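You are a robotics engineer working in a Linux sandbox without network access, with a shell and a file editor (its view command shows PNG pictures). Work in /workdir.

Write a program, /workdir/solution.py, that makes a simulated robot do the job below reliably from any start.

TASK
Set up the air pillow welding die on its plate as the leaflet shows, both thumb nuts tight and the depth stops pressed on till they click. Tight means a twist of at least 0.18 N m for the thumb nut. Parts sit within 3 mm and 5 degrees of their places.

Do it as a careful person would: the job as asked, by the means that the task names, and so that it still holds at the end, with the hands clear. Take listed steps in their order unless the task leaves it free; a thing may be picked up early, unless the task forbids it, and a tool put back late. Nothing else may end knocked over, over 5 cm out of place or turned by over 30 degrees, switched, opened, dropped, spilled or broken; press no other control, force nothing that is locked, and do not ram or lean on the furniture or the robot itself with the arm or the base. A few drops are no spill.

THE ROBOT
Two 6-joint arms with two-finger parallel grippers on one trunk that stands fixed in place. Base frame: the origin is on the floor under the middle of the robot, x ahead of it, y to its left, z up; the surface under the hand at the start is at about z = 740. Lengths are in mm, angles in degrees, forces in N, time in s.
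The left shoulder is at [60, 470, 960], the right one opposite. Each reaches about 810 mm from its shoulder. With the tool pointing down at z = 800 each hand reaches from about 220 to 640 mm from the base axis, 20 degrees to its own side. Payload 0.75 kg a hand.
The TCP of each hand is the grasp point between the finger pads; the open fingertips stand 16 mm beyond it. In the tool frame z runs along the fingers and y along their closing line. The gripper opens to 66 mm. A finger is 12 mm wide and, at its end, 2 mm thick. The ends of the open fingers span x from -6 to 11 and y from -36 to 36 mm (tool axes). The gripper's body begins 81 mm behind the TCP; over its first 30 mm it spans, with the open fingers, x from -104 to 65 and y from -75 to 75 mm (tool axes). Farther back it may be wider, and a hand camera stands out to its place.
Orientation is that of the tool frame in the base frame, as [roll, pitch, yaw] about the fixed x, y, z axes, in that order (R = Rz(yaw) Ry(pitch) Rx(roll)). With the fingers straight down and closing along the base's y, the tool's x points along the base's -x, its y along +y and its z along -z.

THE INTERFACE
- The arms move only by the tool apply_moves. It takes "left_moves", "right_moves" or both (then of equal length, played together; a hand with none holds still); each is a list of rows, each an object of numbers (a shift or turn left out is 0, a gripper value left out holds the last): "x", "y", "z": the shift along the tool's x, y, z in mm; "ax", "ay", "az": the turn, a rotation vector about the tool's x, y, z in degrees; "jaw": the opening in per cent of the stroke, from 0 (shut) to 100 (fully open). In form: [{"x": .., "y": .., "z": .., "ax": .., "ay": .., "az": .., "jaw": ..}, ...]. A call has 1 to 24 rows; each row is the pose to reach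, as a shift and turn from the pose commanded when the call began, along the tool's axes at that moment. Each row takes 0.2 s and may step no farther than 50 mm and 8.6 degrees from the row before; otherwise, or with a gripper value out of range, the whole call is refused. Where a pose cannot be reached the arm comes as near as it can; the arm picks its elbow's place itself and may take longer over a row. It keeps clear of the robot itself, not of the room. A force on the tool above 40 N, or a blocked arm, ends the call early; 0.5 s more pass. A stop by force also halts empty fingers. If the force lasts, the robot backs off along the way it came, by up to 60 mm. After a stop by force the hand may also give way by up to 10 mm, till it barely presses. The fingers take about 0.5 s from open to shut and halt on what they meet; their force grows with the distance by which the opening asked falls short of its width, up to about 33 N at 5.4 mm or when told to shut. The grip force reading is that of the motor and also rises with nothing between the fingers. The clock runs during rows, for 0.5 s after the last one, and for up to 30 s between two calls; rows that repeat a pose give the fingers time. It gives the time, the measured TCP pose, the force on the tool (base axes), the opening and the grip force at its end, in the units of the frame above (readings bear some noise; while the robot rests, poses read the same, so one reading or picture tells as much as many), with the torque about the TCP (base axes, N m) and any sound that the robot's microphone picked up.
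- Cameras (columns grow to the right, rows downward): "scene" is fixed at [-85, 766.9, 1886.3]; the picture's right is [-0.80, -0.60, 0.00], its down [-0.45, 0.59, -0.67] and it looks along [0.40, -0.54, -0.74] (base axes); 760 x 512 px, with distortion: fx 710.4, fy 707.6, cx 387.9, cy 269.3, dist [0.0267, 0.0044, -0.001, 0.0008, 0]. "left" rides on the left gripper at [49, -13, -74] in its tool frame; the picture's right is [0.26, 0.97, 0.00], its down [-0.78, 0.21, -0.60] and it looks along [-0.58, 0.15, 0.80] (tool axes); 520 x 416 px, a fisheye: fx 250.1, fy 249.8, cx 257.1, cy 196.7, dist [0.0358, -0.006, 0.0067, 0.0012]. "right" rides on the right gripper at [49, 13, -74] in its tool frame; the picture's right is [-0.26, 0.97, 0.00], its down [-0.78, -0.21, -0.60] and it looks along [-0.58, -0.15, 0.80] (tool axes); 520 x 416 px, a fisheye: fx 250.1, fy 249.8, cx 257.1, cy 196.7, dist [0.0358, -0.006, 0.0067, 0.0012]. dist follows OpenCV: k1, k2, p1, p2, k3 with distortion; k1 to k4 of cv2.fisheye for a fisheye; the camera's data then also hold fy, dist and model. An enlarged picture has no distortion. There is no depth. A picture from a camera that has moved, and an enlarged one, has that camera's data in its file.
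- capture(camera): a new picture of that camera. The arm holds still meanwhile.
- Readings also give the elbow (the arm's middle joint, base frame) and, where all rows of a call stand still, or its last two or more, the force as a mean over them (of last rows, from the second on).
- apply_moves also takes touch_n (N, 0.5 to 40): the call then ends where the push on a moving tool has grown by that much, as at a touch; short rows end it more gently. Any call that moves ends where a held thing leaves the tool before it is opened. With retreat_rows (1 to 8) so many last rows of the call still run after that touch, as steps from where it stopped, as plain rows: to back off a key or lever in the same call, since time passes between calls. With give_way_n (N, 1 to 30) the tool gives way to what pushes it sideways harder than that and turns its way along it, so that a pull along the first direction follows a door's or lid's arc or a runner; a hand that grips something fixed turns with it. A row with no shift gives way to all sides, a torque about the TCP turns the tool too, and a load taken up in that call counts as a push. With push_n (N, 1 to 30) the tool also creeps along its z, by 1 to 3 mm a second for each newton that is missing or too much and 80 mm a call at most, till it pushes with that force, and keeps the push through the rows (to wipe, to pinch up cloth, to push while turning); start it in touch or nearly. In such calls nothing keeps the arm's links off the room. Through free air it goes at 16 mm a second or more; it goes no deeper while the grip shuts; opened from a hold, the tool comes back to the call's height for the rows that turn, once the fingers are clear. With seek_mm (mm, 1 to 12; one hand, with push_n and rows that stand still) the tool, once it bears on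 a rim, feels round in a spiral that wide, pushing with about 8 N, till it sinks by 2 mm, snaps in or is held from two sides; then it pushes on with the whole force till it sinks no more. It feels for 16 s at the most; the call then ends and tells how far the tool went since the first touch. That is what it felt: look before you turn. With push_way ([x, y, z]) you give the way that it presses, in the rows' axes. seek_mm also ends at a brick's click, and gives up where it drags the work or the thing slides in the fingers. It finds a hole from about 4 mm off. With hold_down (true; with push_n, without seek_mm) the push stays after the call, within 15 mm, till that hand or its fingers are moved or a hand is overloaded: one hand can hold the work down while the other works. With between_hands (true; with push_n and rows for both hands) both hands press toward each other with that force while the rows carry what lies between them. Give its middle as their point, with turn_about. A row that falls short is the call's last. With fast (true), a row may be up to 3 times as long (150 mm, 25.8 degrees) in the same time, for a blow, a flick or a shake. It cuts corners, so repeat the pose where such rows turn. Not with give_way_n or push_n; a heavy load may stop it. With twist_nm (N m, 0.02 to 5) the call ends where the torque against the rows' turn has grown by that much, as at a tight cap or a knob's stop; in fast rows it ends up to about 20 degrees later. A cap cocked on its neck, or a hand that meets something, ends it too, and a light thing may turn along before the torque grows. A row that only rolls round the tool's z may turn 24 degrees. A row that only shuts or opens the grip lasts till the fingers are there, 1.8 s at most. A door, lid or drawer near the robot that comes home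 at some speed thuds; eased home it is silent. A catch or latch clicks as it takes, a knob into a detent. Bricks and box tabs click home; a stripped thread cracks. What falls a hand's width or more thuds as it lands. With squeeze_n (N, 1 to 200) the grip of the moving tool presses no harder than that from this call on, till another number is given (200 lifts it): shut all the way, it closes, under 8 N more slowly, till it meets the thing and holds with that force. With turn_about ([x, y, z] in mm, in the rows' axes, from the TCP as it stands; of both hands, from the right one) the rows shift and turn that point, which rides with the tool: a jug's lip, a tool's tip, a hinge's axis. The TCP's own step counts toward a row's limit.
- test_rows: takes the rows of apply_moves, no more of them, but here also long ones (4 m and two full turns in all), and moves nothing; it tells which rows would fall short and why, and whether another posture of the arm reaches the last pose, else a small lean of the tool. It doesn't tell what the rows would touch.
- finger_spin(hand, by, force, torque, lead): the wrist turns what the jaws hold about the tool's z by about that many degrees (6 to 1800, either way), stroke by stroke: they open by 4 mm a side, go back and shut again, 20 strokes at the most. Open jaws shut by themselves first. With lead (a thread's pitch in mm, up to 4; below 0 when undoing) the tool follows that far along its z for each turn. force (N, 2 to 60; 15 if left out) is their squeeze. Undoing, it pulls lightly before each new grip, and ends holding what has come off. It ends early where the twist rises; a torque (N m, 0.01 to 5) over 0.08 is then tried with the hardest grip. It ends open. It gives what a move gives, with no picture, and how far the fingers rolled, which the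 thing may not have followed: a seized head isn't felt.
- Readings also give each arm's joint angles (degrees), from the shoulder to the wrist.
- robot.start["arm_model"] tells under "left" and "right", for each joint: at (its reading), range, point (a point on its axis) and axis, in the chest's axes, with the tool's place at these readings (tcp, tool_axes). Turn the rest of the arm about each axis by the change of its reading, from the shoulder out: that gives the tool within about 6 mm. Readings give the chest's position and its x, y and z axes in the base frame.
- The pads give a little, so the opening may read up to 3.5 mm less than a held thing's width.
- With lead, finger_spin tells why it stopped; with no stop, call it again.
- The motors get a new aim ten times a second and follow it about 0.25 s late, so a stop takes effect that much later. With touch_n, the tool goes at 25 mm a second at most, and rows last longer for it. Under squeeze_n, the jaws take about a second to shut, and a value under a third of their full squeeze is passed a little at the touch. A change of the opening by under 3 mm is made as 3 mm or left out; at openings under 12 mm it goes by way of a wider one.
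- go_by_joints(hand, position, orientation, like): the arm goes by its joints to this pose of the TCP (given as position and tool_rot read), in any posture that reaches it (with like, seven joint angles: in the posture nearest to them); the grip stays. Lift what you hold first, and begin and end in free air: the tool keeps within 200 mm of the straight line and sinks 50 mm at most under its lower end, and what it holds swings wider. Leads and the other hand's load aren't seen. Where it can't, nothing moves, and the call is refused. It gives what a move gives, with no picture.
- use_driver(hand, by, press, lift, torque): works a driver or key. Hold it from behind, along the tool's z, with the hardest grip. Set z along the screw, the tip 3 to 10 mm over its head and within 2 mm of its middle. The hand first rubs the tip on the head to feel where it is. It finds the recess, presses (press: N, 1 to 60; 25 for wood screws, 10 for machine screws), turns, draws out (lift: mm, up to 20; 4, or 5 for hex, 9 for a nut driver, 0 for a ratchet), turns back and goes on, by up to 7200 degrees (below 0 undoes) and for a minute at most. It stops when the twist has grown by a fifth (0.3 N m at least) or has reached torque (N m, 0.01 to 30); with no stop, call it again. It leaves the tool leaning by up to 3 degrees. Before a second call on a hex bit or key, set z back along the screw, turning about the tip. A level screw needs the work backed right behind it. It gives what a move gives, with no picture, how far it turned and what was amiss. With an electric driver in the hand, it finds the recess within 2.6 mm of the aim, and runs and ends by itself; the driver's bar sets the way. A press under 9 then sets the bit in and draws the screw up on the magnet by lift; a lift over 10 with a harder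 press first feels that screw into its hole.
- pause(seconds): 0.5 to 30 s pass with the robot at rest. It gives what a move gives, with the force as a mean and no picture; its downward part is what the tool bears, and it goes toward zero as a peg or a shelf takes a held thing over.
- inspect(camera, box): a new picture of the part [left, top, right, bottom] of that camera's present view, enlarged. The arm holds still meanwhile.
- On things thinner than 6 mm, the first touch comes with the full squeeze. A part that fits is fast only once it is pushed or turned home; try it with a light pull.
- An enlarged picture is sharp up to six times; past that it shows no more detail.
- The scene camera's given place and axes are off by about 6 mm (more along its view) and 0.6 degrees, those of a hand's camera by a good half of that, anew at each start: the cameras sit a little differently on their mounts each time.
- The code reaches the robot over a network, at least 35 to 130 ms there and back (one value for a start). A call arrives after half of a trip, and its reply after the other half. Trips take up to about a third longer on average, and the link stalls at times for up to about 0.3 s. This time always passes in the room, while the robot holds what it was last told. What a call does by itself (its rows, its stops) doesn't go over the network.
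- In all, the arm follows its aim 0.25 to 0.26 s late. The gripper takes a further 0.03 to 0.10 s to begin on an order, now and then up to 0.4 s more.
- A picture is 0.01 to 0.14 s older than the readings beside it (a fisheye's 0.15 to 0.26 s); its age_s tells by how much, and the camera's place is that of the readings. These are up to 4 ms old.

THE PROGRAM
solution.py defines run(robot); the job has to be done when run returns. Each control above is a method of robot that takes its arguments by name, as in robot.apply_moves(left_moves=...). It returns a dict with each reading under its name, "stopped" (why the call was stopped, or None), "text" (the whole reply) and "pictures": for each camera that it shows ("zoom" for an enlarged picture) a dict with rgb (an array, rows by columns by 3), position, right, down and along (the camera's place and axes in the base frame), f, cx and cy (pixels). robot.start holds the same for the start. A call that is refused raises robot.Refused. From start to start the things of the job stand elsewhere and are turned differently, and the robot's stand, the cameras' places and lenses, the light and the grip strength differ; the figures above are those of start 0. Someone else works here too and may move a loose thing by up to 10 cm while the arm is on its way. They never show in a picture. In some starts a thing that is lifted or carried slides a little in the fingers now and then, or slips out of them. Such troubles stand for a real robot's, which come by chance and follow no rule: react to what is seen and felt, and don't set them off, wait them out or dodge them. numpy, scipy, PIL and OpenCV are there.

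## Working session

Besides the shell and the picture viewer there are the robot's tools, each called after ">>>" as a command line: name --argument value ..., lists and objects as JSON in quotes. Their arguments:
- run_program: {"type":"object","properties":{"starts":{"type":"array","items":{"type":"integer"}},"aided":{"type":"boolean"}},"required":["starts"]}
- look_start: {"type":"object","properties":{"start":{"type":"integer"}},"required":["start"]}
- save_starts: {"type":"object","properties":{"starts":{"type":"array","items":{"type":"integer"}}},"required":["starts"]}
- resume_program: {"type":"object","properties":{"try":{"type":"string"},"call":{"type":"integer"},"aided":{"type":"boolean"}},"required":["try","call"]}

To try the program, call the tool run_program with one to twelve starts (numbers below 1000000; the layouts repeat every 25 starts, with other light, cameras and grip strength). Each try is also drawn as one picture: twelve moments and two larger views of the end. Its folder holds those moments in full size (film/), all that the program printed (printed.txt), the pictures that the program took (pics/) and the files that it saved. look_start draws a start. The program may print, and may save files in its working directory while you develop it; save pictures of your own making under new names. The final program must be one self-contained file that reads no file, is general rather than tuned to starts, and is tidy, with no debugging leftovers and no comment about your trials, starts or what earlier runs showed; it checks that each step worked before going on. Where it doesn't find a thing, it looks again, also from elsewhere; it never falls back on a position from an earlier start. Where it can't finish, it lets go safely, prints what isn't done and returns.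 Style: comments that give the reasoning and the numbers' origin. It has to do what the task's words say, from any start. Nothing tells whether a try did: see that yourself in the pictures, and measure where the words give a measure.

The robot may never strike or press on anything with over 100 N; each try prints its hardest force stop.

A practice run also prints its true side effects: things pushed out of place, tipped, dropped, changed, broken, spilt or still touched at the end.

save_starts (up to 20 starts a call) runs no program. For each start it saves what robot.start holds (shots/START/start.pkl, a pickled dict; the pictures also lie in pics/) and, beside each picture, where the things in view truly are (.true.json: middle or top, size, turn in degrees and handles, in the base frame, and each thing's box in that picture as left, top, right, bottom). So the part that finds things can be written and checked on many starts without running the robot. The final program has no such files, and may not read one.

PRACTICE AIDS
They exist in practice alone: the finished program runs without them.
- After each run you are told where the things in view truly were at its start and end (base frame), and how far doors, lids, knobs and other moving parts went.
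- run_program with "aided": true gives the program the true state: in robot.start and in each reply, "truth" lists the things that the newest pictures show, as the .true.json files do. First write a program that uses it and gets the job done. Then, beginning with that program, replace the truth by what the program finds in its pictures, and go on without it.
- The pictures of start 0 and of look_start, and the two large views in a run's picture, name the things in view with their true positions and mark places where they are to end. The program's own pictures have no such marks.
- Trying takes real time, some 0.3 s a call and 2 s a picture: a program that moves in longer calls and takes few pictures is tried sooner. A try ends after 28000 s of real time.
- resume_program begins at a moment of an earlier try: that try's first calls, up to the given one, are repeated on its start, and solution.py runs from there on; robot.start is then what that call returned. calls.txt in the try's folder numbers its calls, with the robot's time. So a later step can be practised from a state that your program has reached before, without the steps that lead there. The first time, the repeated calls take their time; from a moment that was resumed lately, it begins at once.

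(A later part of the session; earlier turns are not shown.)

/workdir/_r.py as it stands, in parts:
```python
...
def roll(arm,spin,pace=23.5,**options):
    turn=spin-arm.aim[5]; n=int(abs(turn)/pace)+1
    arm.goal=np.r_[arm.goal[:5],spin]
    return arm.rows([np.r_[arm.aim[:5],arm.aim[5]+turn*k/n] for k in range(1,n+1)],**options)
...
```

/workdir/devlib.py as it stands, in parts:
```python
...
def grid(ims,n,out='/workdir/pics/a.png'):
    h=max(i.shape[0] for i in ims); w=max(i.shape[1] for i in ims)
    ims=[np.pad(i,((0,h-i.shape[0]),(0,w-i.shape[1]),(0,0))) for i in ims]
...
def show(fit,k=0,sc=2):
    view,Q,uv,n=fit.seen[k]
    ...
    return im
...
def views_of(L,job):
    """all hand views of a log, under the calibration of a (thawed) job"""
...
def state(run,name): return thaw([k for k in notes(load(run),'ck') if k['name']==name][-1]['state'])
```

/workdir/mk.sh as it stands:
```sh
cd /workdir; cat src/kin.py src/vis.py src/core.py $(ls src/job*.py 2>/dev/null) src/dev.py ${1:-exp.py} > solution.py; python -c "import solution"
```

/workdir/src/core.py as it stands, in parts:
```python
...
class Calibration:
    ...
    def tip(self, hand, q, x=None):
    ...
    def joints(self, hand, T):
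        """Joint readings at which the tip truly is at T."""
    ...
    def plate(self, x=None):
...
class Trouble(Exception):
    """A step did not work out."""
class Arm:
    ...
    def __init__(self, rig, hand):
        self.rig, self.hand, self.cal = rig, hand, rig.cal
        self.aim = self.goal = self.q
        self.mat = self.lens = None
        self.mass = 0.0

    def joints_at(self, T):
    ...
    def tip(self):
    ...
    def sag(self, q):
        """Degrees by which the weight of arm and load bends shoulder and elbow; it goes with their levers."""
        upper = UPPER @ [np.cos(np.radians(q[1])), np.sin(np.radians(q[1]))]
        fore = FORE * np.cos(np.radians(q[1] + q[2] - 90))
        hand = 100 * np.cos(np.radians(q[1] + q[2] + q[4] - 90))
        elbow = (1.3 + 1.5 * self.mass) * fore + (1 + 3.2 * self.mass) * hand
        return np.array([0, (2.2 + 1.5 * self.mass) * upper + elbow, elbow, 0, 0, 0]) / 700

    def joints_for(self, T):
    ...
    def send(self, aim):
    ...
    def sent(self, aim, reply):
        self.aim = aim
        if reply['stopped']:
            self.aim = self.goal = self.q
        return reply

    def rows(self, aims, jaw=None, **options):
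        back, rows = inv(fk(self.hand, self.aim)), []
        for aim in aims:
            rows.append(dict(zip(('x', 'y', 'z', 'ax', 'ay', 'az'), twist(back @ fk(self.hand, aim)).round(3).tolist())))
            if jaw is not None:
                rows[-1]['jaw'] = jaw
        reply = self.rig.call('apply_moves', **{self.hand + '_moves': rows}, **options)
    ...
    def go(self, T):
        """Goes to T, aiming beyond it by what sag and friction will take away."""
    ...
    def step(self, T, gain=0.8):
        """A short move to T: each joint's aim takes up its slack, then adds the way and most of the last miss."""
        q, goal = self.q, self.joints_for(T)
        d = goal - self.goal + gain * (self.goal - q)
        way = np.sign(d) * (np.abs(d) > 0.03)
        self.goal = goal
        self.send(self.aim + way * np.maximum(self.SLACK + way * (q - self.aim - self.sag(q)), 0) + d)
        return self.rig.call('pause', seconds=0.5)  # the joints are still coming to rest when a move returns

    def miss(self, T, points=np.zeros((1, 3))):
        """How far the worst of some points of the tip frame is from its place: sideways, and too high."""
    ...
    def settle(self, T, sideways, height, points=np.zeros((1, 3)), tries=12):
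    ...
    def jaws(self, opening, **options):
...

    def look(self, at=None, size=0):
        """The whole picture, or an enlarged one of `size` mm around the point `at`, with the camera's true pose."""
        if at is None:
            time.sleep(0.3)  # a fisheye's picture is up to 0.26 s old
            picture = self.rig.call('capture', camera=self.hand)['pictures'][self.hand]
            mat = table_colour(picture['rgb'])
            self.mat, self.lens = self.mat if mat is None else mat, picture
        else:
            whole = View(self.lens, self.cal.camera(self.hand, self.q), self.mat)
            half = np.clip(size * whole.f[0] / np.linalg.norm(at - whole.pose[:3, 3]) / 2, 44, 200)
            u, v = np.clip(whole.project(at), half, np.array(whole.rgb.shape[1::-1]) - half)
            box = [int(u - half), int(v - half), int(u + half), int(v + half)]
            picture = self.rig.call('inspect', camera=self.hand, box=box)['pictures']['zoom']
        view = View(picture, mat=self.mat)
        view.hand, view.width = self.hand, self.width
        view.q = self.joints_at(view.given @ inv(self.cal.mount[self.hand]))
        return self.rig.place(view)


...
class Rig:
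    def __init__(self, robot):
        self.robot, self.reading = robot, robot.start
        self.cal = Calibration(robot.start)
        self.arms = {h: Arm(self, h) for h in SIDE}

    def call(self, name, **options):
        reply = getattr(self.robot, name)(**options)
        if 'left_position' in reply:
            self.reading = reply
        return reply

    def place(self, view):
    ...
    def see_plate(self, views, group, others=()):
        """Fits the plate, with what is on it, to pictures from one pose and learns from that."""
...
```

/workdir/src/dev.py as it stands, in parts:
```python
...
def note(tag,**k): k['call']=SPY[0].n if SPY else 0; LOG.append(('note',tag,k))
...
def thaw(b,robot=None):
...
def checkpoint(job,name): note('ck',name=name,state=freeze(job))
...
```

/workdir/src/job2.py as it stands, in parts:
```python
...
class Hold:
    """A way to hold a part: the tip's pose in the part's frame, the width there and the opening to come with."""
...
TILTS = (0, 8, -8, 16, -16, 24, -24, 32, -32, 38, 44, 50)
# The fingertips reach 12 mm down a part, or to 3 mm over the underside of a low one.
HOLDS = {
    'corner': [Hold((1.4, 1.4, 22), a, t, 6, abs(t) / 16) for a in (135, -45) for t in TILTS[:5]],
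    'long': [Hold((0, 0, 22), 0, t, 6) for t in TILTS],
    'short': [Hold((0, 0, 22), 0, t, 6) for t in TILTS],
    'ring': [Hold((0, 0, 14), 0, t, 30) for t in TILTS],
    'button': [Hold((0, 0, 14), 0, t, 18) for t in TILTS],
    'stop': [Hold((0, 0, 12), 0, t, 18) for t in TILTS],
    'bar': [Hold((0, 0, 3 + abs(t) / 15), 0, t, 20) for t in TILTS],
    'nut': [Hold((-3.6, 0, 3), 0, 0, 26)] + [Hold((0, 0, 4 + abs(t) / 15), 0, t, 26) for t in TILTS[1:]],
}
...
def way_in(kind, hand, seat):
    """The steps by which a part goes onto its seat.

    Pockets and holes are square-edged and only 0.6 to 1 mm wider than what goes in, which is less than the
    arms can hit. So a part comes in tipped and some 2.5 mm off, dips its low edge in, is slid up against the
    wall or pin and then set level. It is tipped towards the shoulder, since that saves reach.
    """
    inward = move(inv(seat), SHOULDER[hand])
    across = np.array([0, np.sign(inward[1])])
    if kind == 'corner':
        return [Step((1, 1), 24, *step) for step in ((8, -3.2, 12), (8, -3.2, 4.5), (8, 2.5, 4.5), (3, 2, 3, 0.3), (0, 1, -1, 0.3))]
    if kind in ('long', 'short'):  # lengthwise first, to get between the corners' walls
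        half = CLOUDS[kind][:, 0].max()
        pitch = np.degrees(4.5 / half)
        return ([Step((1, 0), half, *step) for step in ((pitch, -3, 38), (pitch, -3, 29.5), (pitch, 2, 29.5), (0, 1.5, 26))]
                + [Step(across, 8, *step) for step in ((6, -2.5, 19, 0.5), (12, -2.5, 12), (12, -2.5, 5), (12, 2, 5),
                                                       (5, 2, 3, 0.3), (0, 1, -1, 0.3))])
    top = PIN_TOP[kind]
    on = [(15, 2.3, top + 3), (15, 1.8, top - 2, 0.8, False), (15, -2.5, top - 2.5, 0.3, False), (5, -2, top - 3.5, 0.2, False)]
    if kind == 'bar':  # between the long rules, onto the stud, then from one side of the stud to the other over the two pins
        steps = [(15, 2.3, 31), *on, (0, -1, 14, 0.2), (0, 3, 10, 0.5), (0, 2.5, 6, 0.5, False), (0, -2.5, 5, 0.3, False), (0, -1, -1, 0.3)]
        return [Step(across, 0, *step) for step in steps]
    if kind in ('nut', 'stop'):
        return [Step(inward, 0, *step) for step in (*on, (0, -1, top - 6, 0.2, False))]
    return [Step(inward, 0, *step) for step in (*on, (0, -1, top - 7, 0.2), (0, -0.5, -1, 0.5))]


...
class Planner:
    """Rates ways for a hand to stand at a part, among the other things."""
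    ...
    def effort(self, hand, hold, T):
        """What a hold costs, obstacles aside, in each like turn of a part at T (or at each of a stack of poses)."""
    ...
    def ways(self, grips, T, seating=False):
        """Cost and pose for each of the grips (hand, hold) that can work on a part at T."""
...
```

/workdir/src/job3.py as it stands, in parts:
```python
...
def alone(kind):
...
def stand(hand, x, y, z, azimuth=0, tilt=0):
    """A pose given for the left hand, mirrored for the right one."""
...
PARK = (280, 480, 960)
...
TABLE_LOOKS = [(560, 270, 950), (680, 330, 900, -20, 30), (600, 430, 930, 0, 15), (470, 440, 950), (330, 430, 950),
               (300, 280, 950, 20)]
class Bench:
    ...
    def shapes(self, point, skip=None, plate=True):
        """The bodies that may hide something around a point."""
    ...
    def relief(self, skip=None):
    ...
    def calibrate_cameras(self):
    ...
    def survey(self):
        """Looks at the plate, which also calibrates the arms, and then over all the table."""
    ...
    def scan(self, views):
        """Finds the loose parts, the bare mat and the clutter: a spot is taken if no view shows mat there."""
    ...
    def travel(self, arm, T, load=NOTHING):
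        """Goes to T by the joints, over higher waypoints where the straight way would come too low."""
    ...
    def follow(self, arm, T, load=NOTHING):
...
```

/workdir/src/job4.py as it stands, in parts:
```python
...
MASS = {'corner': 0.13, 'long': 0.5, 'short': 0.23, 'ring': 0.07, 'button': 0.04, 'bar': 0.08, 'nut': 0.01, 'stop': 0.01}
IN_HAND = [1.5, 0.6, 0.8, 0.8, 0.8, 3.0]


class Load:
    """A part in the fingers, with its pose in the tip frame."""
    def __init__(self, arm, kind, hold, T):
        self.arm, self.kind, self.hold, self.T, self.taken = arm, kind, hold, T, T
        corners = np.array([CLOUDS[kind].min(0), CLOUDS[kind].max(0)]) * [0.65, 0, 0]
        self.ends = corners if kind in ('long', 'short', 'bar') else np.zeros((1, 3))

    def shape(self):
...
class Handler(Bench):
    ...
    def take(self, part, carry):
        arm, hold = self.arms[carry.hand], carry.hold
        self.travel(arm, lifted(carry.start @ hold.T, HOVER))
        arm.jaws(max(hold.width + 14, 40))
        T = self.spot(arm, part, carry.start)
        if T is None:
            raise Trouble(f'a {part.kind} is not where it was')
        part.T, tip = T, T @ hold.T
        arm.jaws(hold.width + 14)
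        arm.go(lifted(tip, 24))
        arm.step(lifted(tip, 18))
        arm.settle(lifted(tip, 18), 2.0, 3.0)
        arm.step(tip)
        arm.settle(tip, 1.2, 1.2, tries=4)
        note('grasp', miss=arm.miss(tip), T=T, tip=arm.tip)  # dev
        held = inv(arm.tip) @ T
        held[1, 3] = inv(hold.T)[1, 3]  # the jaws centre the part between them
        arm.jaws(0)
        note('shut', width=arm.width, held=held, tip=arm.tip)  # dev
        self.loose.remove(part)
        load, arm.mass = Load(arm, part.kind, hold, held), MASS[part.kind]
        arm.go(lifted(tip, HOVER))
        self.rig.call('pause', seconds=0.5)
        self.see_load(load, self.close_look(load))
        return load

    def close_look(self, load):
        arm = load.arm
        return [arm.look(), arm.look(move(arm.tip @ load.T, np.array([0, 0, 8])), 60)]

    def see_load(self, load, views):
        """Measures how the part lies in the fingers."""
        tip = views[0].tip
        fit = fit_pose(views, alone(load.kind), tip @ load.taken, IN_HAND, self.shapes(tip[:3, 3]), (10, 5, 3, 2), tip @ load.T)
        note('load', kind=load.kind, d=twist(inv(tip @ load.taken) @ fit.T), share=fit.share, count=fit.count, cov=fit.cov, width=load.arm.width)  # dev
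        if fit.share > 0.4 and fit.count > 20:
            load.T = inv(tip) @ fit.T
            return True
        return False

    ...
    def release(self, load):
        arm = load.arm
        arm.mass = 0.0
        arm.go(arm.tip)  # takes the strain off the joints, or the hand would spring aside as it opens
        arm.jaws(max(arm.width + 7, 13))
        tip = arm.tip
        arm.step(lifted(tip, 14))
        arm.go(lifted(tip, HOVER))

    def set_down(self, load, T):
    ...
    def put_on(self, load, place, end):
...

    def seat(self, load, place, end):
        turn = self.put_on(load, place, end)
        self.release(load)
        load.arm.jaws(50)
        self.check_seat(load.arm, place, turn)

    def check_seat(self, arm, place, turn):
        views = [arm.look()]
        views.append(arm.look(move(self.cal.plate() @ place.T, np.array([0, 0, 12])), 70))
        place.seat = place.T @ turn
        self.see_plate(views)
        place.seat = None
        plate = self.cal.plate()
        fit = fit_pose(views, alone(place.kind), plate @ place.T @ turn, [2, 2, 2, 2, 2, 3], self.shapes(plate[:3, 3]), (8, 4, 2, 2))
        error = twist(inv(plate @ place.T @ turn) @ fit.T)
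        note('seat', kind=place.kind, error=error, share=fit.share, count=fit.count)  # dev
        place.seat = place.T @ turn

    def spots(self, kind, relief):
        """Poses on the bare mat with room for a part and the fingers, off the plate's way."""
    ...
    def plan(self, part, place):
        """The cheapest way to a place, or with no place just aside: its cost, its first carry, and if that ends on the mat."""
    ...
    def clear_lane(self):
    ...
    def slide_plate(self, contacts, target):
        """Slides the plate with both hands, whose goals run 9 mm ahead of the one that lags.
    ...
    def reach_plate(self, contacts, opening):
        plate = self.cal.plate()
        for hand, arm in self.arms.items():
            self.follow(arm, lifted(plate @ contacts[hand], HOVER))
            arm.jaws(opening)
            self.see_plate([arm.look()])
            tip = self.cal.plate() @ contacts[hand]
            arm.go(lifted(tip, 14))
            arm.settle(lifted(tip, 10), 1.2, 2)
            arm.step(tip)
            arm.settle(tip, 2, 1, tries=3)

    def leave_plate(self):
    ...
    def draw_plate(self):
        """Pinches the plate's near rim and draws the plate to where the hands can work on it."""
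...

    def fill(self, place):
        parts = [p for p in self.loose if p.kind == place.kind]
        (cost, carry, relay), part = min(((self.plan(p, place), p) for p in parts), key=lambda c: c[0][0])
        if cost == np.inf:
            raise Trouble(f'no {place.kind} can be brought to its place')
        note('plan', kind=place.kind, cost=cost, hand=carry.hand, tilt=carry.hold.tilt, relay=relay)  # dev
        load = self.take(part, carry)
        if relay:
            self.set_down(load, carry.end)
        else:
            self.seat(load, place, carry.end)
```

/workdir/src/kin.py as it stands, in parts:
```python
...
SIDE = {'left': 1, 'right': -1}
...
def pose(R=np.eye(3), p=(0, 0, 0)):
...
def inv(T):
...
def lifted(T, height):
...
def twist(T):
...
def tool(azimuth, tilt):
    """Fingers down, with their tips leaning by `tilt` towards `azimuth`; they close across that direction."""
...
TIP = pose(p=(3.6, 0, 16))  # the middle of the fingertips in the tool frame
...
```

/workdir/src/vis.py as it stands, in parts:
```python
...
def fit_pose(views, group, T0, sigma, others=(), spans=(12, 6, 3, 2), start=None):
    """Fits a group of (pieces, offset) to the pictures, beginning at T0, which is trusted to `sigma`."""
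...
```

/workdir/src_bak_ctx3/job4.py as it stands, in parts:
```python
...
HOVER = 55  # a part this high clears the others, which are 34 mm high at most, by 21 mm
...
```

```bash
cd /workdir; python ln.py 027 before,spin,back,ret,shut | cut -c1-200
```

```text
1164 shut p=[0.5 1.6 5.6] q5=150.06 lag=-0.05 w=23.90 ff=32.40 text= m=-0.13 f=(1.60 -2.40 -0.10)
1166 spin p=[0.8 1.5 5.6] q5=140.03 lag=0.03 w=23.90 ff=31.80 text= m=0.11 f=(2.60 -3.70 -1.00)
1168 spin p=[0.9 1.5 5.6] q5=135.09 lag=0.09 w=23.90 ff=31.60 text= m=0.12 f=(2.90 -4.70 -0.30)
1170 spin p=[1. 1.6 5.6] q5=130.41 lag=0.41 w=23.90 ff=32.10 text= m=0.19 f=(2.30 -4.60 -0.20)
1172 spin p=[1.1 1.7 5.7] q5=125.46 lag=0.46 w=23.90 ff=32.00 text= m=0.23 f=(-3.10 3.20 -3.00)
1174 spin p=[1.4 1.9 5.8] q5=120.69 lag=0.69 w=24.00 ff=32.20 text= m=0.28 f=(3.40 -6.40 -0.30)
1176 spin p=[2. 2.1 5.7] q5=116.17 lag=1.17 w=24.10 ff=32.40 text= m=0.40 f=(-0.60 -0.40 -2.10)
1178 spin p=[2.6 2.8 5.8] q5=110.76 lag=0.76 w=24.40 ff=32.10 text= m=0.30 f=(1.30 -2.80 -1.10)
1180 spin p=[3.2 3. 6. ] q5=105.54 lag=0.54 w=24.40 ff=31.60 text= m=0.29 f=(1.30 -2.00 -1.40)
1182 spin p=[3.7 3.1 6.5] q5=100.32 lag=0.32 w=24.20 ff=32.10 text= m=0.21 f=(-2.00 4.10 -1.60)
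1184 spin p=[3.9 2.9 6.5] q5=95.44 lag=0.44 w=24.00 ff=32.00 text= m=0.18 f=(0.00 0.60 -1.00)
1186 spin p=[4.9 2.9 6.5] q5=90.88 lag=0.88 w=23.90 ff=32.10 text= m=0.33 f=(1.20 -0.70 -1.50)
1188 spin p=[5.5 2.9 6.6] q5=86.03 lag=1.03 w=24.10 ff=31.40 text= m=0.37 f=(2.60 -1.90 -1.80)
1190 spin p=[6. 2.5 6.8] q5=80.99 lag=0.99 w=24.40 ff=31.70 text= m=0.28 f=(2.60 -2.80 -1.80)
1192 spin p=[6.2 1.9 7. ] q5=75.33 lag=0.33 w=24.40 ff=32.10 text= m=0.31 f=(5.80 -7.60 -1.30)
1194 spin p=[6.2 1.4 7.2] q5=70.83 lag=0.83 w=24.20 ff=32.70 text= m=0.28 f=(-1.00 0.80 -2.70)
1196 spin p=[5.8 0.9 7.5] q5=65.68 lag=0.68 w=24.00 ff=32.40 text= m=0.13 f=(1.70 -2.30 -8.60)
1198 spin p=[6.4 0.5 7.7] q5=60.89 lag=0.89 w=23.80 ff=31.90 text= m=0.36 f=(3.60 -3.60 -8.80)
1200 spin p=[7.2 0.1 8. ] q5=56.10 lag=1.10 w=23.90 ff=31.80 text= m=0.44 f=(0.90 -2.40 -10.20)
1202 spin p=[ 8.2 -0.5 7.8] q5=51.10 lag=1.10 w=24.20 ff=31.20 text= m=0.41 f=(3.80 -3.80 -10.40)
1204 spin p=[ 9.2 -1.3 8. ] q5=45.91 lag=0.91 w=24.20 ff=32.00 text= m=0.48 f=(7.00 -10.30 -12.10)
1206 spin p=[10.1 -2.5 8.7] q5=41.03 lag=1.03 w=23.80 ff=32.00 text= m=0.39 f=(5.60 -7.30 -11.30)
1208 spin p=[10.9 -3.8 8.7] q5=35.88 lag=0.88 w=23.50 ff=31.80 text= m=0.43 f=(10.00 -13.10 -13.50)
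1210 spin p=[11. -4.5 9.2] q5=31.14 lag=1.14 w=23.50 ff=32.20 text= m=0.49 f=(8.30 -10.20 -12.80)
1212 spin p=[11.6 -6.5 9.3] q5=25.84 lag=0.84 w=22.60 ff=32.00 text= m=0.31 f=(12.90 -16.40 -14.70)
1214 spin p=[11.6 -7.6 9.9] q5=20.74 lag=0.74 w=21.60 ff=31.10 text= m=0.31 f=(9.40 -13.10 -15.00)
1216 spin p=[11.6 -8.9 10.2] q5=15.57 lag=0.57 w=21.00 ff=31.60 text= m=0.33 f=(12.70 -19.70 -14.80)
1218 spin p=[ 10.9 -10.5 10.7] q5=10.32 lag=0.32 w=19.10 ff=32.20 text= m=0.11 f=(11.60 -17.20 -15.20)
1220 spin p=[ 9.9 -11.4 11.2] q5=5.42 lag=0.42 w=17.80 ff=32.30 text= m=0.09 f=(10.50 -17.20 -12.70)
1222 spin p=[ 8.8 -12.8 11.6] q5=0.33 lag=0.33 w=16.60 ff=31.90 text= m=0.20 f=(11.80 -19.10 -14.30)
1223 apply_moves STOPPED stopped in row 1 (left hand): the held thing left the tool; the commanded pose is now the measured one
1224 spin p=[ 3.2 -4.8 13.6] q5=-4.46 lag=0.00 w=0.00 ff=23.30 text= m=0.00 f=(-0.30 0.50 0.00)
```

```bash
cd /workdir
python - <<'EOF'
def sub(f,a,b):
    s=open(f).read(); assert s.count(a)==1,(f,a,s.count(a)); open(f,'w').write(s.replace(a,b))
sub('src/core.py','''    def look(self, at=None''','''    def roll(self, spin, **options):
        """Turns the wrist alone to the angle `spin`, in rows of under 24 degrees."""
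        self.goal = np.r_[self.goal[:5], spin]
        count = int(abs(spin - self.aim[5]) / 23.5) + 1
        return self.rows(np.linspace(self.aim, np.r_[self.aim[:5], spin], count + 1)[1:], **options)

    def rest(self):
        return self.rig.call('pause', seconds=0.5)  # the joints are still coming to rest when a move returns

    def look(self, at=None''')
sub('src/core.py',"        return self.rig.call('pause', seconds=0.5)  # the joints are still coming to rest when a move returns\n\n    def miss","        return self.rest()\n\n    def miss")
s=open('src/job4.py').read()
s=s.replace("self.rig.call('pause', seconds=0.5)","arm.rest()")
i=s.index('    def seat(self')
s=s[:i]+'''    def screw_down(self, arm, place):
        """Runs a nut down its stud, stroke by stroke of the wrist, and returns once it resists."""
        back, height = 160 * SIDE[arm.hand], NUT_START
        for _ in range(12):
            aim, before = arm.aim, arm.q[5]
            stopped = arm.roll(-back, twist_nm=0.15)['stopped']
            height = max(height - PITCH * abs(arm.q[5] - before) / 360, 0)
            note('stroke', stopped=stopped, q=arm.q[5], height=height, m=self.rig.reading[arm.hand + '_moment'][2], w=arm.width)  # dev
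            if stopped:
                arm.send(np.r_[aim[:5], arm.q[5]])  # a stop drops the aim that bears the arm's weight
                return arm.jaws(38)
            arm.jaws(38)
            arm.roll(back)
            self.grip_nut(arm, place, height, 1)

    def grip_nut(self, arm, place, height, aside):
        """Shuts the fingers on a nut at that height, with the wrist's axis `aside` mm from the stud."""
        q = self.cal.joints(arm.hand, lifted(self.cal.plate() @ place.T, height + 4.5) @ pose(tool(0, 0), (-TIP[0, 3], 0, 0)))
        arm.settle(self.cal.tip(arm.hand, np.r_[q[:5], arm.q[5]]) @ pose(p=(-aside, 0, 0)), 1.8, 2, tries=5)
        arm.jaws(0)

    def tighten(self, arm, place):
        """The most twist that a nut takes, less the wrist's own friction, before the fingers slip on it."""
        twists = lambda steps: [arm.roll(arm.aim[5] - 5 * SIDE[arm.hand])[arm.hand + '_moment'][2] for _ in range(steps)]
        arm.roll(60 * SIDE[arm.hand])
        friction = np.mean(twists(4)[1:])
        self.grip_nut(arm, place, 0, TIP[0, 3])
        felt = twists(7)
        note('tighten', friction=friction, felt=felt, w=arm.width)  # dev
        arm.roll(arm.q[5])
        arm.jaws(38)
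        return max(felt) - friction

'''+s[i:]
s=s.replace("IN_HAND = ","NUT_START, PITCH = 7, 1.25  # a nut drops 4 mm onto its M8 stud and has the other 7 mm to be screwed\nIN_HAND = ")
open('src/job4.py','w').write(s)
EOF
cat > exp.py <<'EOF'

def get(b,place):
    while True:
        parts=[p for p in b.loose if p.kind==place.kind]
        (cost,carry,relay),part=min(((b.plan(p,place),p) for p in parts),key=lambda c:c[0][0])
        note('plan', kind=place.kind, cost=cost, hand=carry.hand, tilt=carry.hold.tilt, relay=relay)
        load=b.take(part,carry)
        if not relay: return load,carry
        b.set_down(load,carry.end)
def exp(robot):
    b=thaw(STATE,robot); load=b.load; turn=b.turn
    for i in (14,15):
        place=b.places[i]
        if i==15:
            load,carry=get(b,place); turn=b.put_on(load,place,carry.end)
        arm=load.arm; arm.mass=0
        b.screw_down(arm,place)
        for k in range(2): note('net',t=b.tighten(arm,place))
        arm.go(lifted(arm.tip,HOVER)); arm.jaws(50); b.check_seat(arm,place,turn)
        checkpoint(b,f'p{i}')
    place=b.places[16]
    load,carry=get(b,place); b.load,b.carry=load,carry; checkpoint(b,'stophand'); arm=load.arm
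    b.turn=b.put_on(load,place,carry.end); checkpoint(b,'stopon')
    seat=b.cal.plate()@place.T; h=arm.hand
    for F in range(0,36,4):
        arm.mass=-F/9.81; q=arm.q; down=np.sign(arm.joints_for(lifted(arm.tip,-3))-q)*[0,1,1,0,0,0]
        r=arm.send(q-arm.sag(q)+arm.PLAY*down)
        note('press',F=F,p=twist(inv(seat)@arm.tip@load.T@inv(b.turn)),f=r[h+'_wrist_force'],w=arm.width,keys=[k for k in r if not k.startswith(('left','right','chest','text','time_s','pictures','stopped'))],text=' | '.join(l for l in r['text'].split('\n') if not l.startswith(('left','right','chest','time_s')))[:120])
        if r['stopped']: break
    b.release(load); arm.jaws(50); b.check_seat(arm,place,b.turn); checkpoint(b,'p16')
EOF
python res.py 024 nuton
```

```text
024_start1 1084 49233
```

>>> resume_program --try "024_start1" --call 1084

```text
start 1: the program ran to its end; ended at 1460 s after 264 calls; force stops 0; side effects: none; picture: runs/028_start1/film.png
truly, at the start (base frame, mm): die plate middle [555.0, 0.0, 759.0], turned -90.0 degrees; corner rule middle [383.0, 369.0, 757.0], turned -58.0 degrees; corner rule middle [537.0, 356.0, 757.0], turned 14.0 degrees; corner rule middle [446.0, -384.0, 757.0], turned -87.0 degrees; corner rule middle [543.0, -428.0, 757.0], turned 66.0 degrees; long rule middle [571.0, 236.0, 757.0], turned -3.0 degrees; short rule middle [424.0, -213.0, 757.0], turned 1.0 degrees; clamp bar middle [450.0, -274.0, 745.0], turned -69.0 degrees; long rule middle [503.0, 298.0, 757.0], turned -1.0 degrees; short rule middle [612.0, -227.0, 757.0], turned 6.0 degrees; clamp bar middle [525.0, -335.0, 745.0], turned -90.0 degrees; valve ring middle [557.0, 446.0, 753.0], turned -114.0 degrees; quilting button middle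 [474.0, 426.0, 753.0], turned -88.0 degrees; quilting button middle [695.0, 145.0, 753.0], turned -86.0 degrees; quilting button middle [618.0, -289.0, 753.0], turned -123.0 degrees; thumb nut middle [682.0, 340.0, 747.0], turned -123.0 degrees
truly, at the end (base frame, mm): die plate middle [360.0, -3.0, 759.0], turned -90.0 degrees; corner rule middle [426.0, 119.0, 767.0], turned 0.0 degrees; corner rule middle [293.0, 118.0, 767.0], turned 90.0 degrees; corner rule middle [427.0, -124.0, 767.0], turned -90.0 degrees; corner rule middle [294.0, -124.0, 767.0], turned -180.0 degrees; long rule middle [285.0, -2.0, 767.0], turned -90.0 degrees; short rule middle [360.0, -133.0, 767.0], turned 0.0 degrees; clamp bar middle [361.0, 53.0, 763.0], turned 90.0 degrees; long rule middle [435.0, -1.0, 767.0], turned 90.0 degrees; short rule middle [360.0, 127.0, 767.0], turned 0.0 degrees; clamp bar middle [361.0, -57.0, 763.0], turned -90.0 degrees; valve ring middle [334.0, 96.0, 771.0], turned 153.0 degrees; quilting button middle [360.0, -3.0, 771.0], turned 55.0 degrees; quilting button middle [318.0, -3.0, 771.0], turned -65.0 degrees; quilting button middle [598.0, -295.0, 748.0], turned 15.0 degrees; thumb nut middle [360.0, 52.0, 775.0], turned 172.0 degrees
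```

```bash
cd /workdir; python ln.py 028 stroke,tighten,net,seat,plan,press,lower,load,spot,ck | cut -c1-220
```

```text
1085 stroke stopped=None q=-159.41 height=6.81 m=0.12 w=23.80
1091 stroke stopped=None q=-159.46 height=5.70 m=0.11 w=24.40
1095 stroke stopped=None q=-159.26 height=4.59 m=0.14 w=23.90
1101 stroke stopped=None q=-159.00 height=3.49 m=0.15 w=24.40
1105 stroke stopped=None q=-159.35 height=2.38 m=0.16 w=24.20
1109 stroke stopped=None q=-159.66 height=1.27 m=0.21 w=23.80
1113 stroke stopped=None q=-159.88 height=0.16 m=0.05 w=24.40
1117 apply_moves STOPPED stopped in row 10 (left hand): the torque grew by the amount asked; the commanded pose is now the measured one
1117 stroke stopped=stopped in row 10 (left hand): the torque grew by the amount asked; the commanded pose is now the measured one q=-52.20 height=0 m=-0.36 w=23.90
1134 tighten friction=0.09 felt=(0.28 0.48 0.53 0.42 0.40 0.22 0.26) w=24.00
1136 net t=0.44
1151 tighten friction=0.08 felt=(0.23 0.37 0.41 0.41 0.31 0.26 0.23) w=24.00
1153 net t=0.33
1157 seat kind=nut error=[-0.8 0.7 -0.4 1. 0.2 0.1] share=0.71 count=160
1157 ck name=p14 state=
1157 plan kind=nut cost=4.77 hand=right tilt=24 relay=True
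1161 spot kind=nut T0=[ 688.1 -296.6 740. -0. -0. 14.7] T=[ 688.4 -297. 740. -0. -0. 16.9] share=0.94 count=44
1176 load kind=nut d=[ 1.2 -0.2 -0. 0.1 0.2 0.3] share=0.51 count=120 cov=[0.69 0.19 0.54 0.7  0.71 2.83] width=24.40
1180 lower p=[-1.1 -0.6 4.9 0. 0.2 -0.1] high=-1.11 force=(-8.90 -1.10 3.40)
1182 lower p=[ 1.4 0.1 0.3 -0.2 -0.4 0.1] high=0.85 force=(-7.30 -1.20 4.10)
1187 plan kind=nut cost=0.60 hand=right tilt=0 relay=False
1190 spot kind=nut T0=[ 621.4 -399.7 740. -0.5 -0.2 100.1] T=[ 623. -399.8 739.9 -0.5 -0.2 99.2] share=1.00 count=45
1205 load kind=nut d=[ 0.2 0. -0.1 0.1 -0.1 -0.1] share=0.57 count=149 cov=[0.37 0.17 0.6  0.64 0.65 2.73] width=24.40
1212 load kind=nut d=[ 0.2 0.1 -0.2 0. -0. -0.2] share=0.54 count=143 cov=[0.37 0.17 0.6  0.67 0.65 2.74] width=24.40
1216 lower p=[-1.6 -1.7 10.2 12. -8.7 0.2] high=1.23 force=(-6.20 -9.70 4.90)
1218 lower p=[ 0.9 0.3 8.4 11.7 -8.7 0.1] high=-0.13 force=(-5.60 -8.50 3.80)
1220 lower p=[ 0.6 1. 7.1 3.9 -2.9 -0.1] high=-0.40 force=(-5.70 -8.10 3.00)
1222 lower p=[ 0.1 0.4 7. -0.2 0.2 0.3] high=1.97 force=(-6.90 -11.10 6.10)
1223 stroke stopped=None q=159.06 height=6.43 m=0.12 w=24.20
1229 stroke stopped=None q=158.93 height=5.33 m=0.15 w=24.20
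1233 stroke stopped=None q=159.54 height=4.22 m=0.12 w=23.90
1239 stroke stopped=None q=159.05 height=3.11 m=0.17 w=24.40
1243 stroke stopped=None q=159.45 height=2.01 m=0.10 w=23.80
1247 stroke stopped=None q=158.94 height=0.90 m=0.11 w=23.90
1251 stroke stopped=None q=159.01 height=0 m=0.15 w=24.40
1255 apply_moves STOPPED stopped in row 5 (right hand): the torque grew by the amount asked; the commanded pose is now the measured one
1255 stroke stopped=stopped in row 5 (right hand): the torque grew by the amount asked; the commanded pose is now the measured one q=-70.22 height=0 m=-0.30 w=23.80
1272 tighten friction=0.08 felt=(0.37 0.46 0.51 0.43 0.32 0.27 0.29) w=24.00
1274 net t=0.43
1289 tighten friction=0.17 felt=(0.23 0.42 0.49 0.45 0.30 0.28 0.25) w=24.00
1291 net t=0.32
1295 seat kind=nut error=[ 0.7 -0.5 -0.7 -0.2 -1.3 -0.2] share=0.71 count=156
1295 ck name=p15 state=
1295 plan kind=stop cost=2.49 hand=left tilt=16 relay=False
1299 spot kind=stop T0=[680.8 298.1 739.9 0. 0. -11.7] T=[681.7 298.1 740. 0. 0. -13.1] share=1.00 count=32
1314 load kind=stop d=[-0.8 0.2 0.4 0.3 0.3 0.1] share=0.86 count=157 cov=[0.56 0.13 0.58 0.45 0.75 2.81] width=16.40
1314 ck name=stophand state=
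1321 load kind=stop d=[-2.4 -0. -0.9 0.1 -0.1 0.2] share=0.86 count=101 cov=[0.55 0.23 0.6  0.64 0.75 2.86] width=16.40
1325 lower p=[ -1.5 0.3 14.2 -10.4 -11.1 0.2] high=4.19 force=(-9.60 9.40 10.00)
1327 lower p=[ -0.9 0.3 14.1 -9.7 -10.9 0.3] high=4.56 force=(-11.50 10.60 14.00)
1329 lower p=[ 0.1 -1.5 8.3 -3.2 -3.3 0.2] high=-0.20 force=(-5.80 5.10 2.30)
1331 lower p=[ 0.1 -1.7 5.6 0. 0.1 0.1] high=-0.37 force=(-5.90 6.00 2.40)
1331 ck name=stopon state=
1332 press F=0 p=[ 0. -1.8 4.6 -0.1 0. 0.1] f=(3.50 -2.80 2.60) w=16.40 keys=() text=
1333 press F=4 p=[ 0.3 -1.6 4. -0.1 -0.1 -0.1] f=(3.10 -4.30 5.90) w=16.40 keys=() text=
1334 press F=8 p=[ 0.3 -1.9 3.2 -0. -0.3 -0.2] f=(3.70 -4.30 11.10) w=16.40 keys=() text=
1335 press F=12 p=[-0. -2.4 2.1 -0. -0.5 -0.6] f=(4.10 -5.60 12.90) w=16.40 keys=(heard) text=heard: snap
1336 press F=16 p=[ 0.1 -2.5 2. -0.1 -0.6 -0.7] f=(2.90 -3.90 17.10) w=16.40 keys=() text=
1337 press F=20 p=[ 0.1 -2.6 1.6 0.1 -0.8 -1.1] f=(5.40 -7.80 20.80) w=16.40 keys=() text=
1338 press F=24 p=[ 0.3 -2.4 0.8 0.4 -0.9 -1.4] f=(-1.90 1.10 23.30) w=16.60 keys=() text=
1339 press F=28 p=[ 0.1 -2.1 -1. 0.9 -1.1 -2. ] f=(2.30 -2.50 25.40) w=16.60 keys=() text=
1340 press F=32 p=[ 0.2 -2. -1.4 1.3 -1.4 -2.5] f=(-0.40 -0.30 28.10) w=16.60 keys=() text=
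1348 seat kind=stop error=[0.9 0. 0.5 0. 0.2 0. ] share=0.98 count=53
1348 ck name=p16 state=
```

```bash
cd /workdir && cat > t26.py <<'EOF'
exec(open('devlib.py').read())
b=state('028_start1','stopon'); L=load('028_start1'); V=views_of(L,b); ims=[]; ld=b.load
print(b.turn[:2,:2], [r['heard'] for n,k,r in L if n=='go_by_joints' and 'heard' in r])
for ns in ((1313,1314),(1320,1321)):
    vs=[v for v in V if v.n in ns]; tip=vs[0].tip
    f=fit_pose(vs,alone('stop'),tip@ld.taken,IN_HAND,b.shapes(tip[:3,3]),(10,5,3,2))
    print(twist(inv(tip@ld.taken)@f.T),f.share,f.count)
    ims+=[cv2.resize(show(f,0,1),(520,416)),cv2.resize(show(f,1,1),(416,416))]
vs=[v for v in V if v.n in (1347,1348)]
ims+=[np.ascontiguousarray(cv2.resize(v.rgb[:,:,::-1].astype(np.uint8),None,fx=416/v.rgb.shape[0],fy=416/v.rgb.shape[0])) for v in vs]
grid([ims[i] for i in (0,2,4,1,3,5)],3)
EOF
python t26.py
```

```text
[[ 0.17 -0.98]
 [ 0.98  0.17]] ['snap']
[-0.79  0.18  0.45  0.28  0.25  0.11] 0.8681318681318682 158
[-2.39 -0.02 -0.92  0.13 -0.08  0.17] 0.8547008547008547 100
```

View /workdir/pics/a.png

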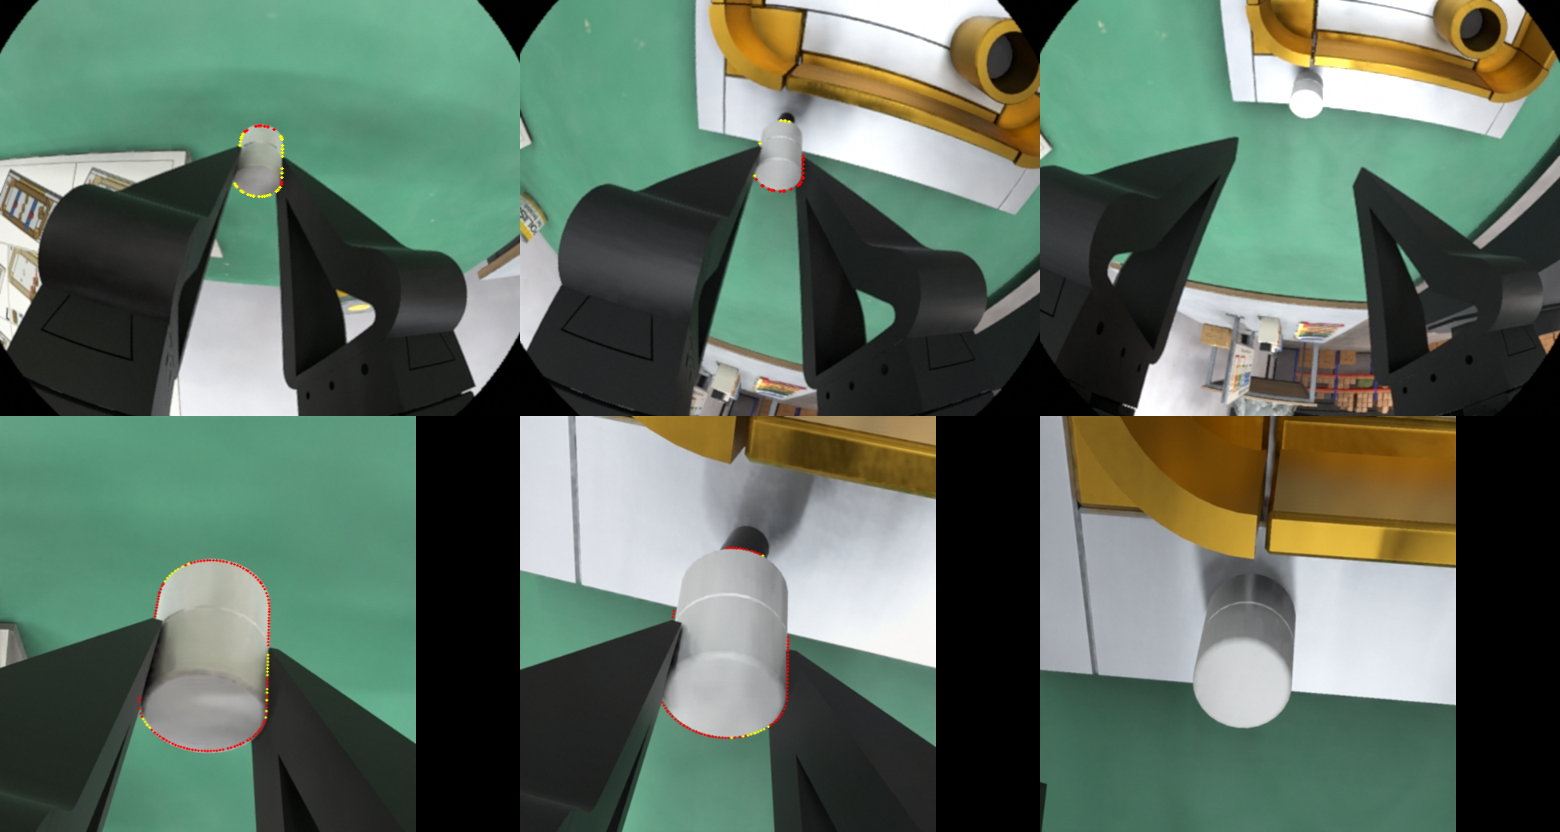

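```bash
cd /workdir
python - <<'EOF'
def sub(f,a,b):
    s=open(f).read(); assert s.count(a)==1,(f,a,s.count(a)); open(f,'w').write(s.replace(a,b))
f='src/core.py'
sub(f,"        self.mass = 0.0\n","        self.load, self.push = None, 0.0\n")
sub(f,'''        """Degrees by which the weight of arm and load bends shoulder and elbow; it goes with their levers."""
''','''        """Degrees by which the weight of arm and load, less a push on the work, bends shoulder and elbow."""
        mass = (self.load.mass if self.load else 0) - self.push / 9.81
''')
s=open(f).read(); s=s.replace('self.mass','mass'); open(f,'w').write(s)
sub(f,'''        self.aim = aim
        if reply['stopped']:
            self.aim = self.goal = self.q
        return reply
''','''        self.aim = aim
        if reply['stopped']:
            self.aim = self.goal = self.q
        return self.checked(reply)

    def checked(self, reply):
        if self.load and self.width < self.load.hold.width - 4:  # the pads give by 3.5 mm at most
            kind, self.load = self.load.kind, None
            raise Trouble(f'a {kind} has slipped out of the fingers')
        return reply
''')
sub(f,"        return self.rig.call('pause', seconds=0.5)  # the joints are still coming to rest when a move returns\n","        return self.checked(self.rig.call('pause', seconds=0.5))  # the joints are still coming to rest when a move returns\n")
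sub(f,'''        if 'left_position' in reply:
            self.reading = reply
''','''        if 'left_position' in reply:
            self.reading = reply
        self.sounds += str(reply.get('heard', ''))
''')
sub(f,"self.robot, self.reading = robot, robot.start","self.robot, self.reading, self.sounds = robot, robot.start, ''")
f='src/job2.py'
sub(f,"# The fingertips reach 12 mm down a part, or to 3 mm over the underside of a low one.","# The fingertips reach well down a part, so that it may slide a little and still be held.")
sub(f,"Hold((1.4, 1.4, 22), a","Hold((1.4, 1.4, 19), a")
sub(f,"'long': [Hold((0, 0, 22), 0, t, 6)","'long': [Hold((0, 0, 14 + abs(t) / 15), 0, t, 6)")
sub(f,"'short': [Hold((0, 0, 22), 0, t, 6)","'short': [Hold((0, 0, 14 + abs(t) / 15), 0, t, 6)")
sub(f,"[Hold((0, 0, 14), 0, t, 30)","[Hold((0, 0, 7 + abs(t) / 15), 0, t, 30)")
sub(f,"[Hold((0, 0, 14), 0, t, 18)","[Hold((0, 0, 7 + abs(t) / 15), 0, t, 18)")
sub(f,"[Hold((0, 0, 12), 0, t, 18)","[Hold((0, 0, 7 + abs(t) / 15), 0, t, 18)")
sub(f,"Hold((-3.6, 0, 3), 0, 0, 26)] + [Hold((0, 0, 4 + abs(t) / 15), 0, t, 26)","Hold((-2.6, 0, 3), 0, 0, 25)] + [Hold((0, 0, 3 + abs(t) / 15), 0, t, 25)")
sub(f,"(*on, (0, -1, top - 6, 0.2, False))]","(*on, (0, -1, top - 6, 0.2, False), (0, -0.5, top - 4.7, 0.2))]")
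f='src/job4.py'
sub(f,"IN_HAND = [1.5, 0.6, 0.8, 0.8, 0.8, 3.0]\n","""# How far a part may be from where it is expected in the fingers (mm, degrees): when they have just shut on it,
# and after a carry, in which it may have slid down.
TAKEN, CARRIED = [1.5, 0.6, 0.6, 0.8, 0.8, 3.0], [0.5, 0.4, 3.0, 1.2, 2.0, 1.5]
""")
sub(f,"self.arm, self.kind, self.hold, self.T, self.taken = arm, kind, hold, T, T","self.arm, self.kind, self.hold, self.mass = arm, kind, hold, MASS[kind]\n        self.T = self.taken = T")
s=open(f).read(); i=s.index("        arm.jaws(0)\n        note('shut'"); j=s.index('    def close_look(self')
s=s[:i]+'''        arm.jaws(0)
        note('shut', width=arm.width, held=held, tip=arm.tip)  # dev
        if abs(arm.width - hold.width + 0.8) > 3:
            raise Trouble(f'the fingers have missed a {part.kind}')
        self.loose.remove(part)
        load = arm.load = Load(arm, part.kind, hold, held)
        self.see_load(load, self.close_look(load), TAKEN)
        load.taken = load.T
        arm.go(lifted(tip, HOVER))
        return load

'''+s[j:]
s=s.replace("def see_load(self, load, views):","def see_load(self, load, views, sigma=CARRIED):").replace("tip @ load.taken, IN_HAND,","tip @ load.taken, sigma,")
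s=s.replace("        arm.mass = 0.0\n","        arm.load, arm.push = None, 0.0\n")
i=s.index('    def seat(self'); j=s.index('    def check_seat(self')
s=s[:i]+'''    def press(self, arm, most):
        """Presses down harder and harder, up to `most` N; True once something has snapped in."""
        for force in range(4, most + 1, 4):
            if 'snap' in self.rig.sounds or 'click' in self.rig.sounds:
                break
            arm.push, q = force, arm.q
            down = np.sign(arm.joints_for(lifted(arm.tip, -3)) - q) * [0, 1, 1, 0, 0, 0]
            stopped = arm.send(q - arm.sag(q) + arm.PLAY * down)['stopped']
            note('press', force=force, z=arm.tip[2, 3], f=self.rig.reading[arm.hand + '_wrist_force'], heard=self.rig.sounds)  # dev
            if stopped:
                break
        arm.push = 0.0
        return 'snap' in self.rig.sounds or 'click' in self.rig.sounds

    def seat(self, load, place, end):
        arm, self.rig.sounds = load.arm, ''
        turn = self.put_on(load, place, end)
        if place.kind == 'nut':
            arm.load = None
            self.screw_down(arm, place)
            note('net', t=self.tighten(arm, place))  # dev
            arm.go(lifted(arm.tip, HOVER))
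        else:
            if place.kind == 'stop':
                note('pressed', ok=self.press(arm, 28))  # dev
            self.release(load)
        arm.jaws(50)
        self.check_seat(arm, place, turn)

'''+s[j:]
i=s.index('    def fill(self')
s=s[:i]+'''    def push_plate_back(self):
        """Pushes the plate back to where it stood, with the shut fingertips against its near side."""
        contacts = {hand: stand(hand, -101, 115, 8, 0, 25) for hand in SIDE}
        self.reach_plate({hand: pose(p=(-5, 0, 0)) @ T for hand, T in contacts.items()}, 0)
        self.slide_plate(contacts, self.home)
        for arm in self.arms.values():
            arm.step(pose(p=(-8, 0, 0)) @ arm.tip)
        self.leave_plate()

'''+s[i:]
s=s.replace("        parts = [p for p in self.loose if p.kind == place.kind]\n","        parts = [p for p in self.loose if p.kind == place.kind]\n        if not parts:\n            raise Trouble(f'a {place.kind} is not to be found')\n")
s=s.replace('''            self.follow(arm, lifted(plate @ contacts[hand], HOVER))
            arm.jaws(opening)
            self.see_plate([arm.look()])
''','''            self.follow(arm, lifted(plate @ contacts[hand], HOVER))
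            arm.jaws(50)
            self.see_plate([arm.look()])
            arm.jaws(opening)
''')
open(f,'w').write(s)
EOF
cat > exp.py <<'EOF'

def exp(robot):
    b=Handler(robot); b.calibrate_cameras(); b.survey(); checkpoint(b,'survey')
    print(len(b.loose),'parts')
    b.clear_lane(); b.draw_plate(); checkpoint(b,'drawn')
    for i,pl in enumerate(b.places):
        for attempt in range(2):
            try:
                while pl.seat is None: b.fill(pl)
                break
            except Trouble as e:
                print(i,SPY[0].n,e); note('trouble',e=str(e),tips=[a.tip for a in b.arms.values()]); checkpoint(b,f't{i}')
                for a in b.arms.values():
                    if a.load:
                        a.go(lifted(a.tip,40)); ld=a.load; pl_=Planner(b.cal,b.relief(),ld.kind); sp=b.spots(ld.kind,b.relief())
                        c=pl_.effort(a.hand,ld.hold,sp).min(-1)
                        for k in np.argsort(c)[:30]:
                            w=pl_.ways([(a.hand,ld.hold)],sp[k])
                            if w: b.set_down(ld,w[a.hand,ld.hold][1]); break
                    else:
                        a.jaws(max(a.width+8,30)); a.go(lifted(a.tip,40)); a.jaws(66)
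                if 'brought' in str(e) or 'found' in str(e): break
                views=[]
                for h,a in b.arms.items():
                    for look in TABLE_LOOKS+[(400,130,930),(600,150,930,-30,25)]:
                        b.travel(a,stand(h,*look)); views.append(a.look())
                b.scan(views); print(len(b.loose),'parts')
        checkpoint(b,f'p{i}')
    b.push_plate_back(); checkpoint(b,'back')
    for h,a in b.arms.items(): b.follow(a,stand(h,*PARK))
EOF
sh mk.sh
```

```text
(no output)
```

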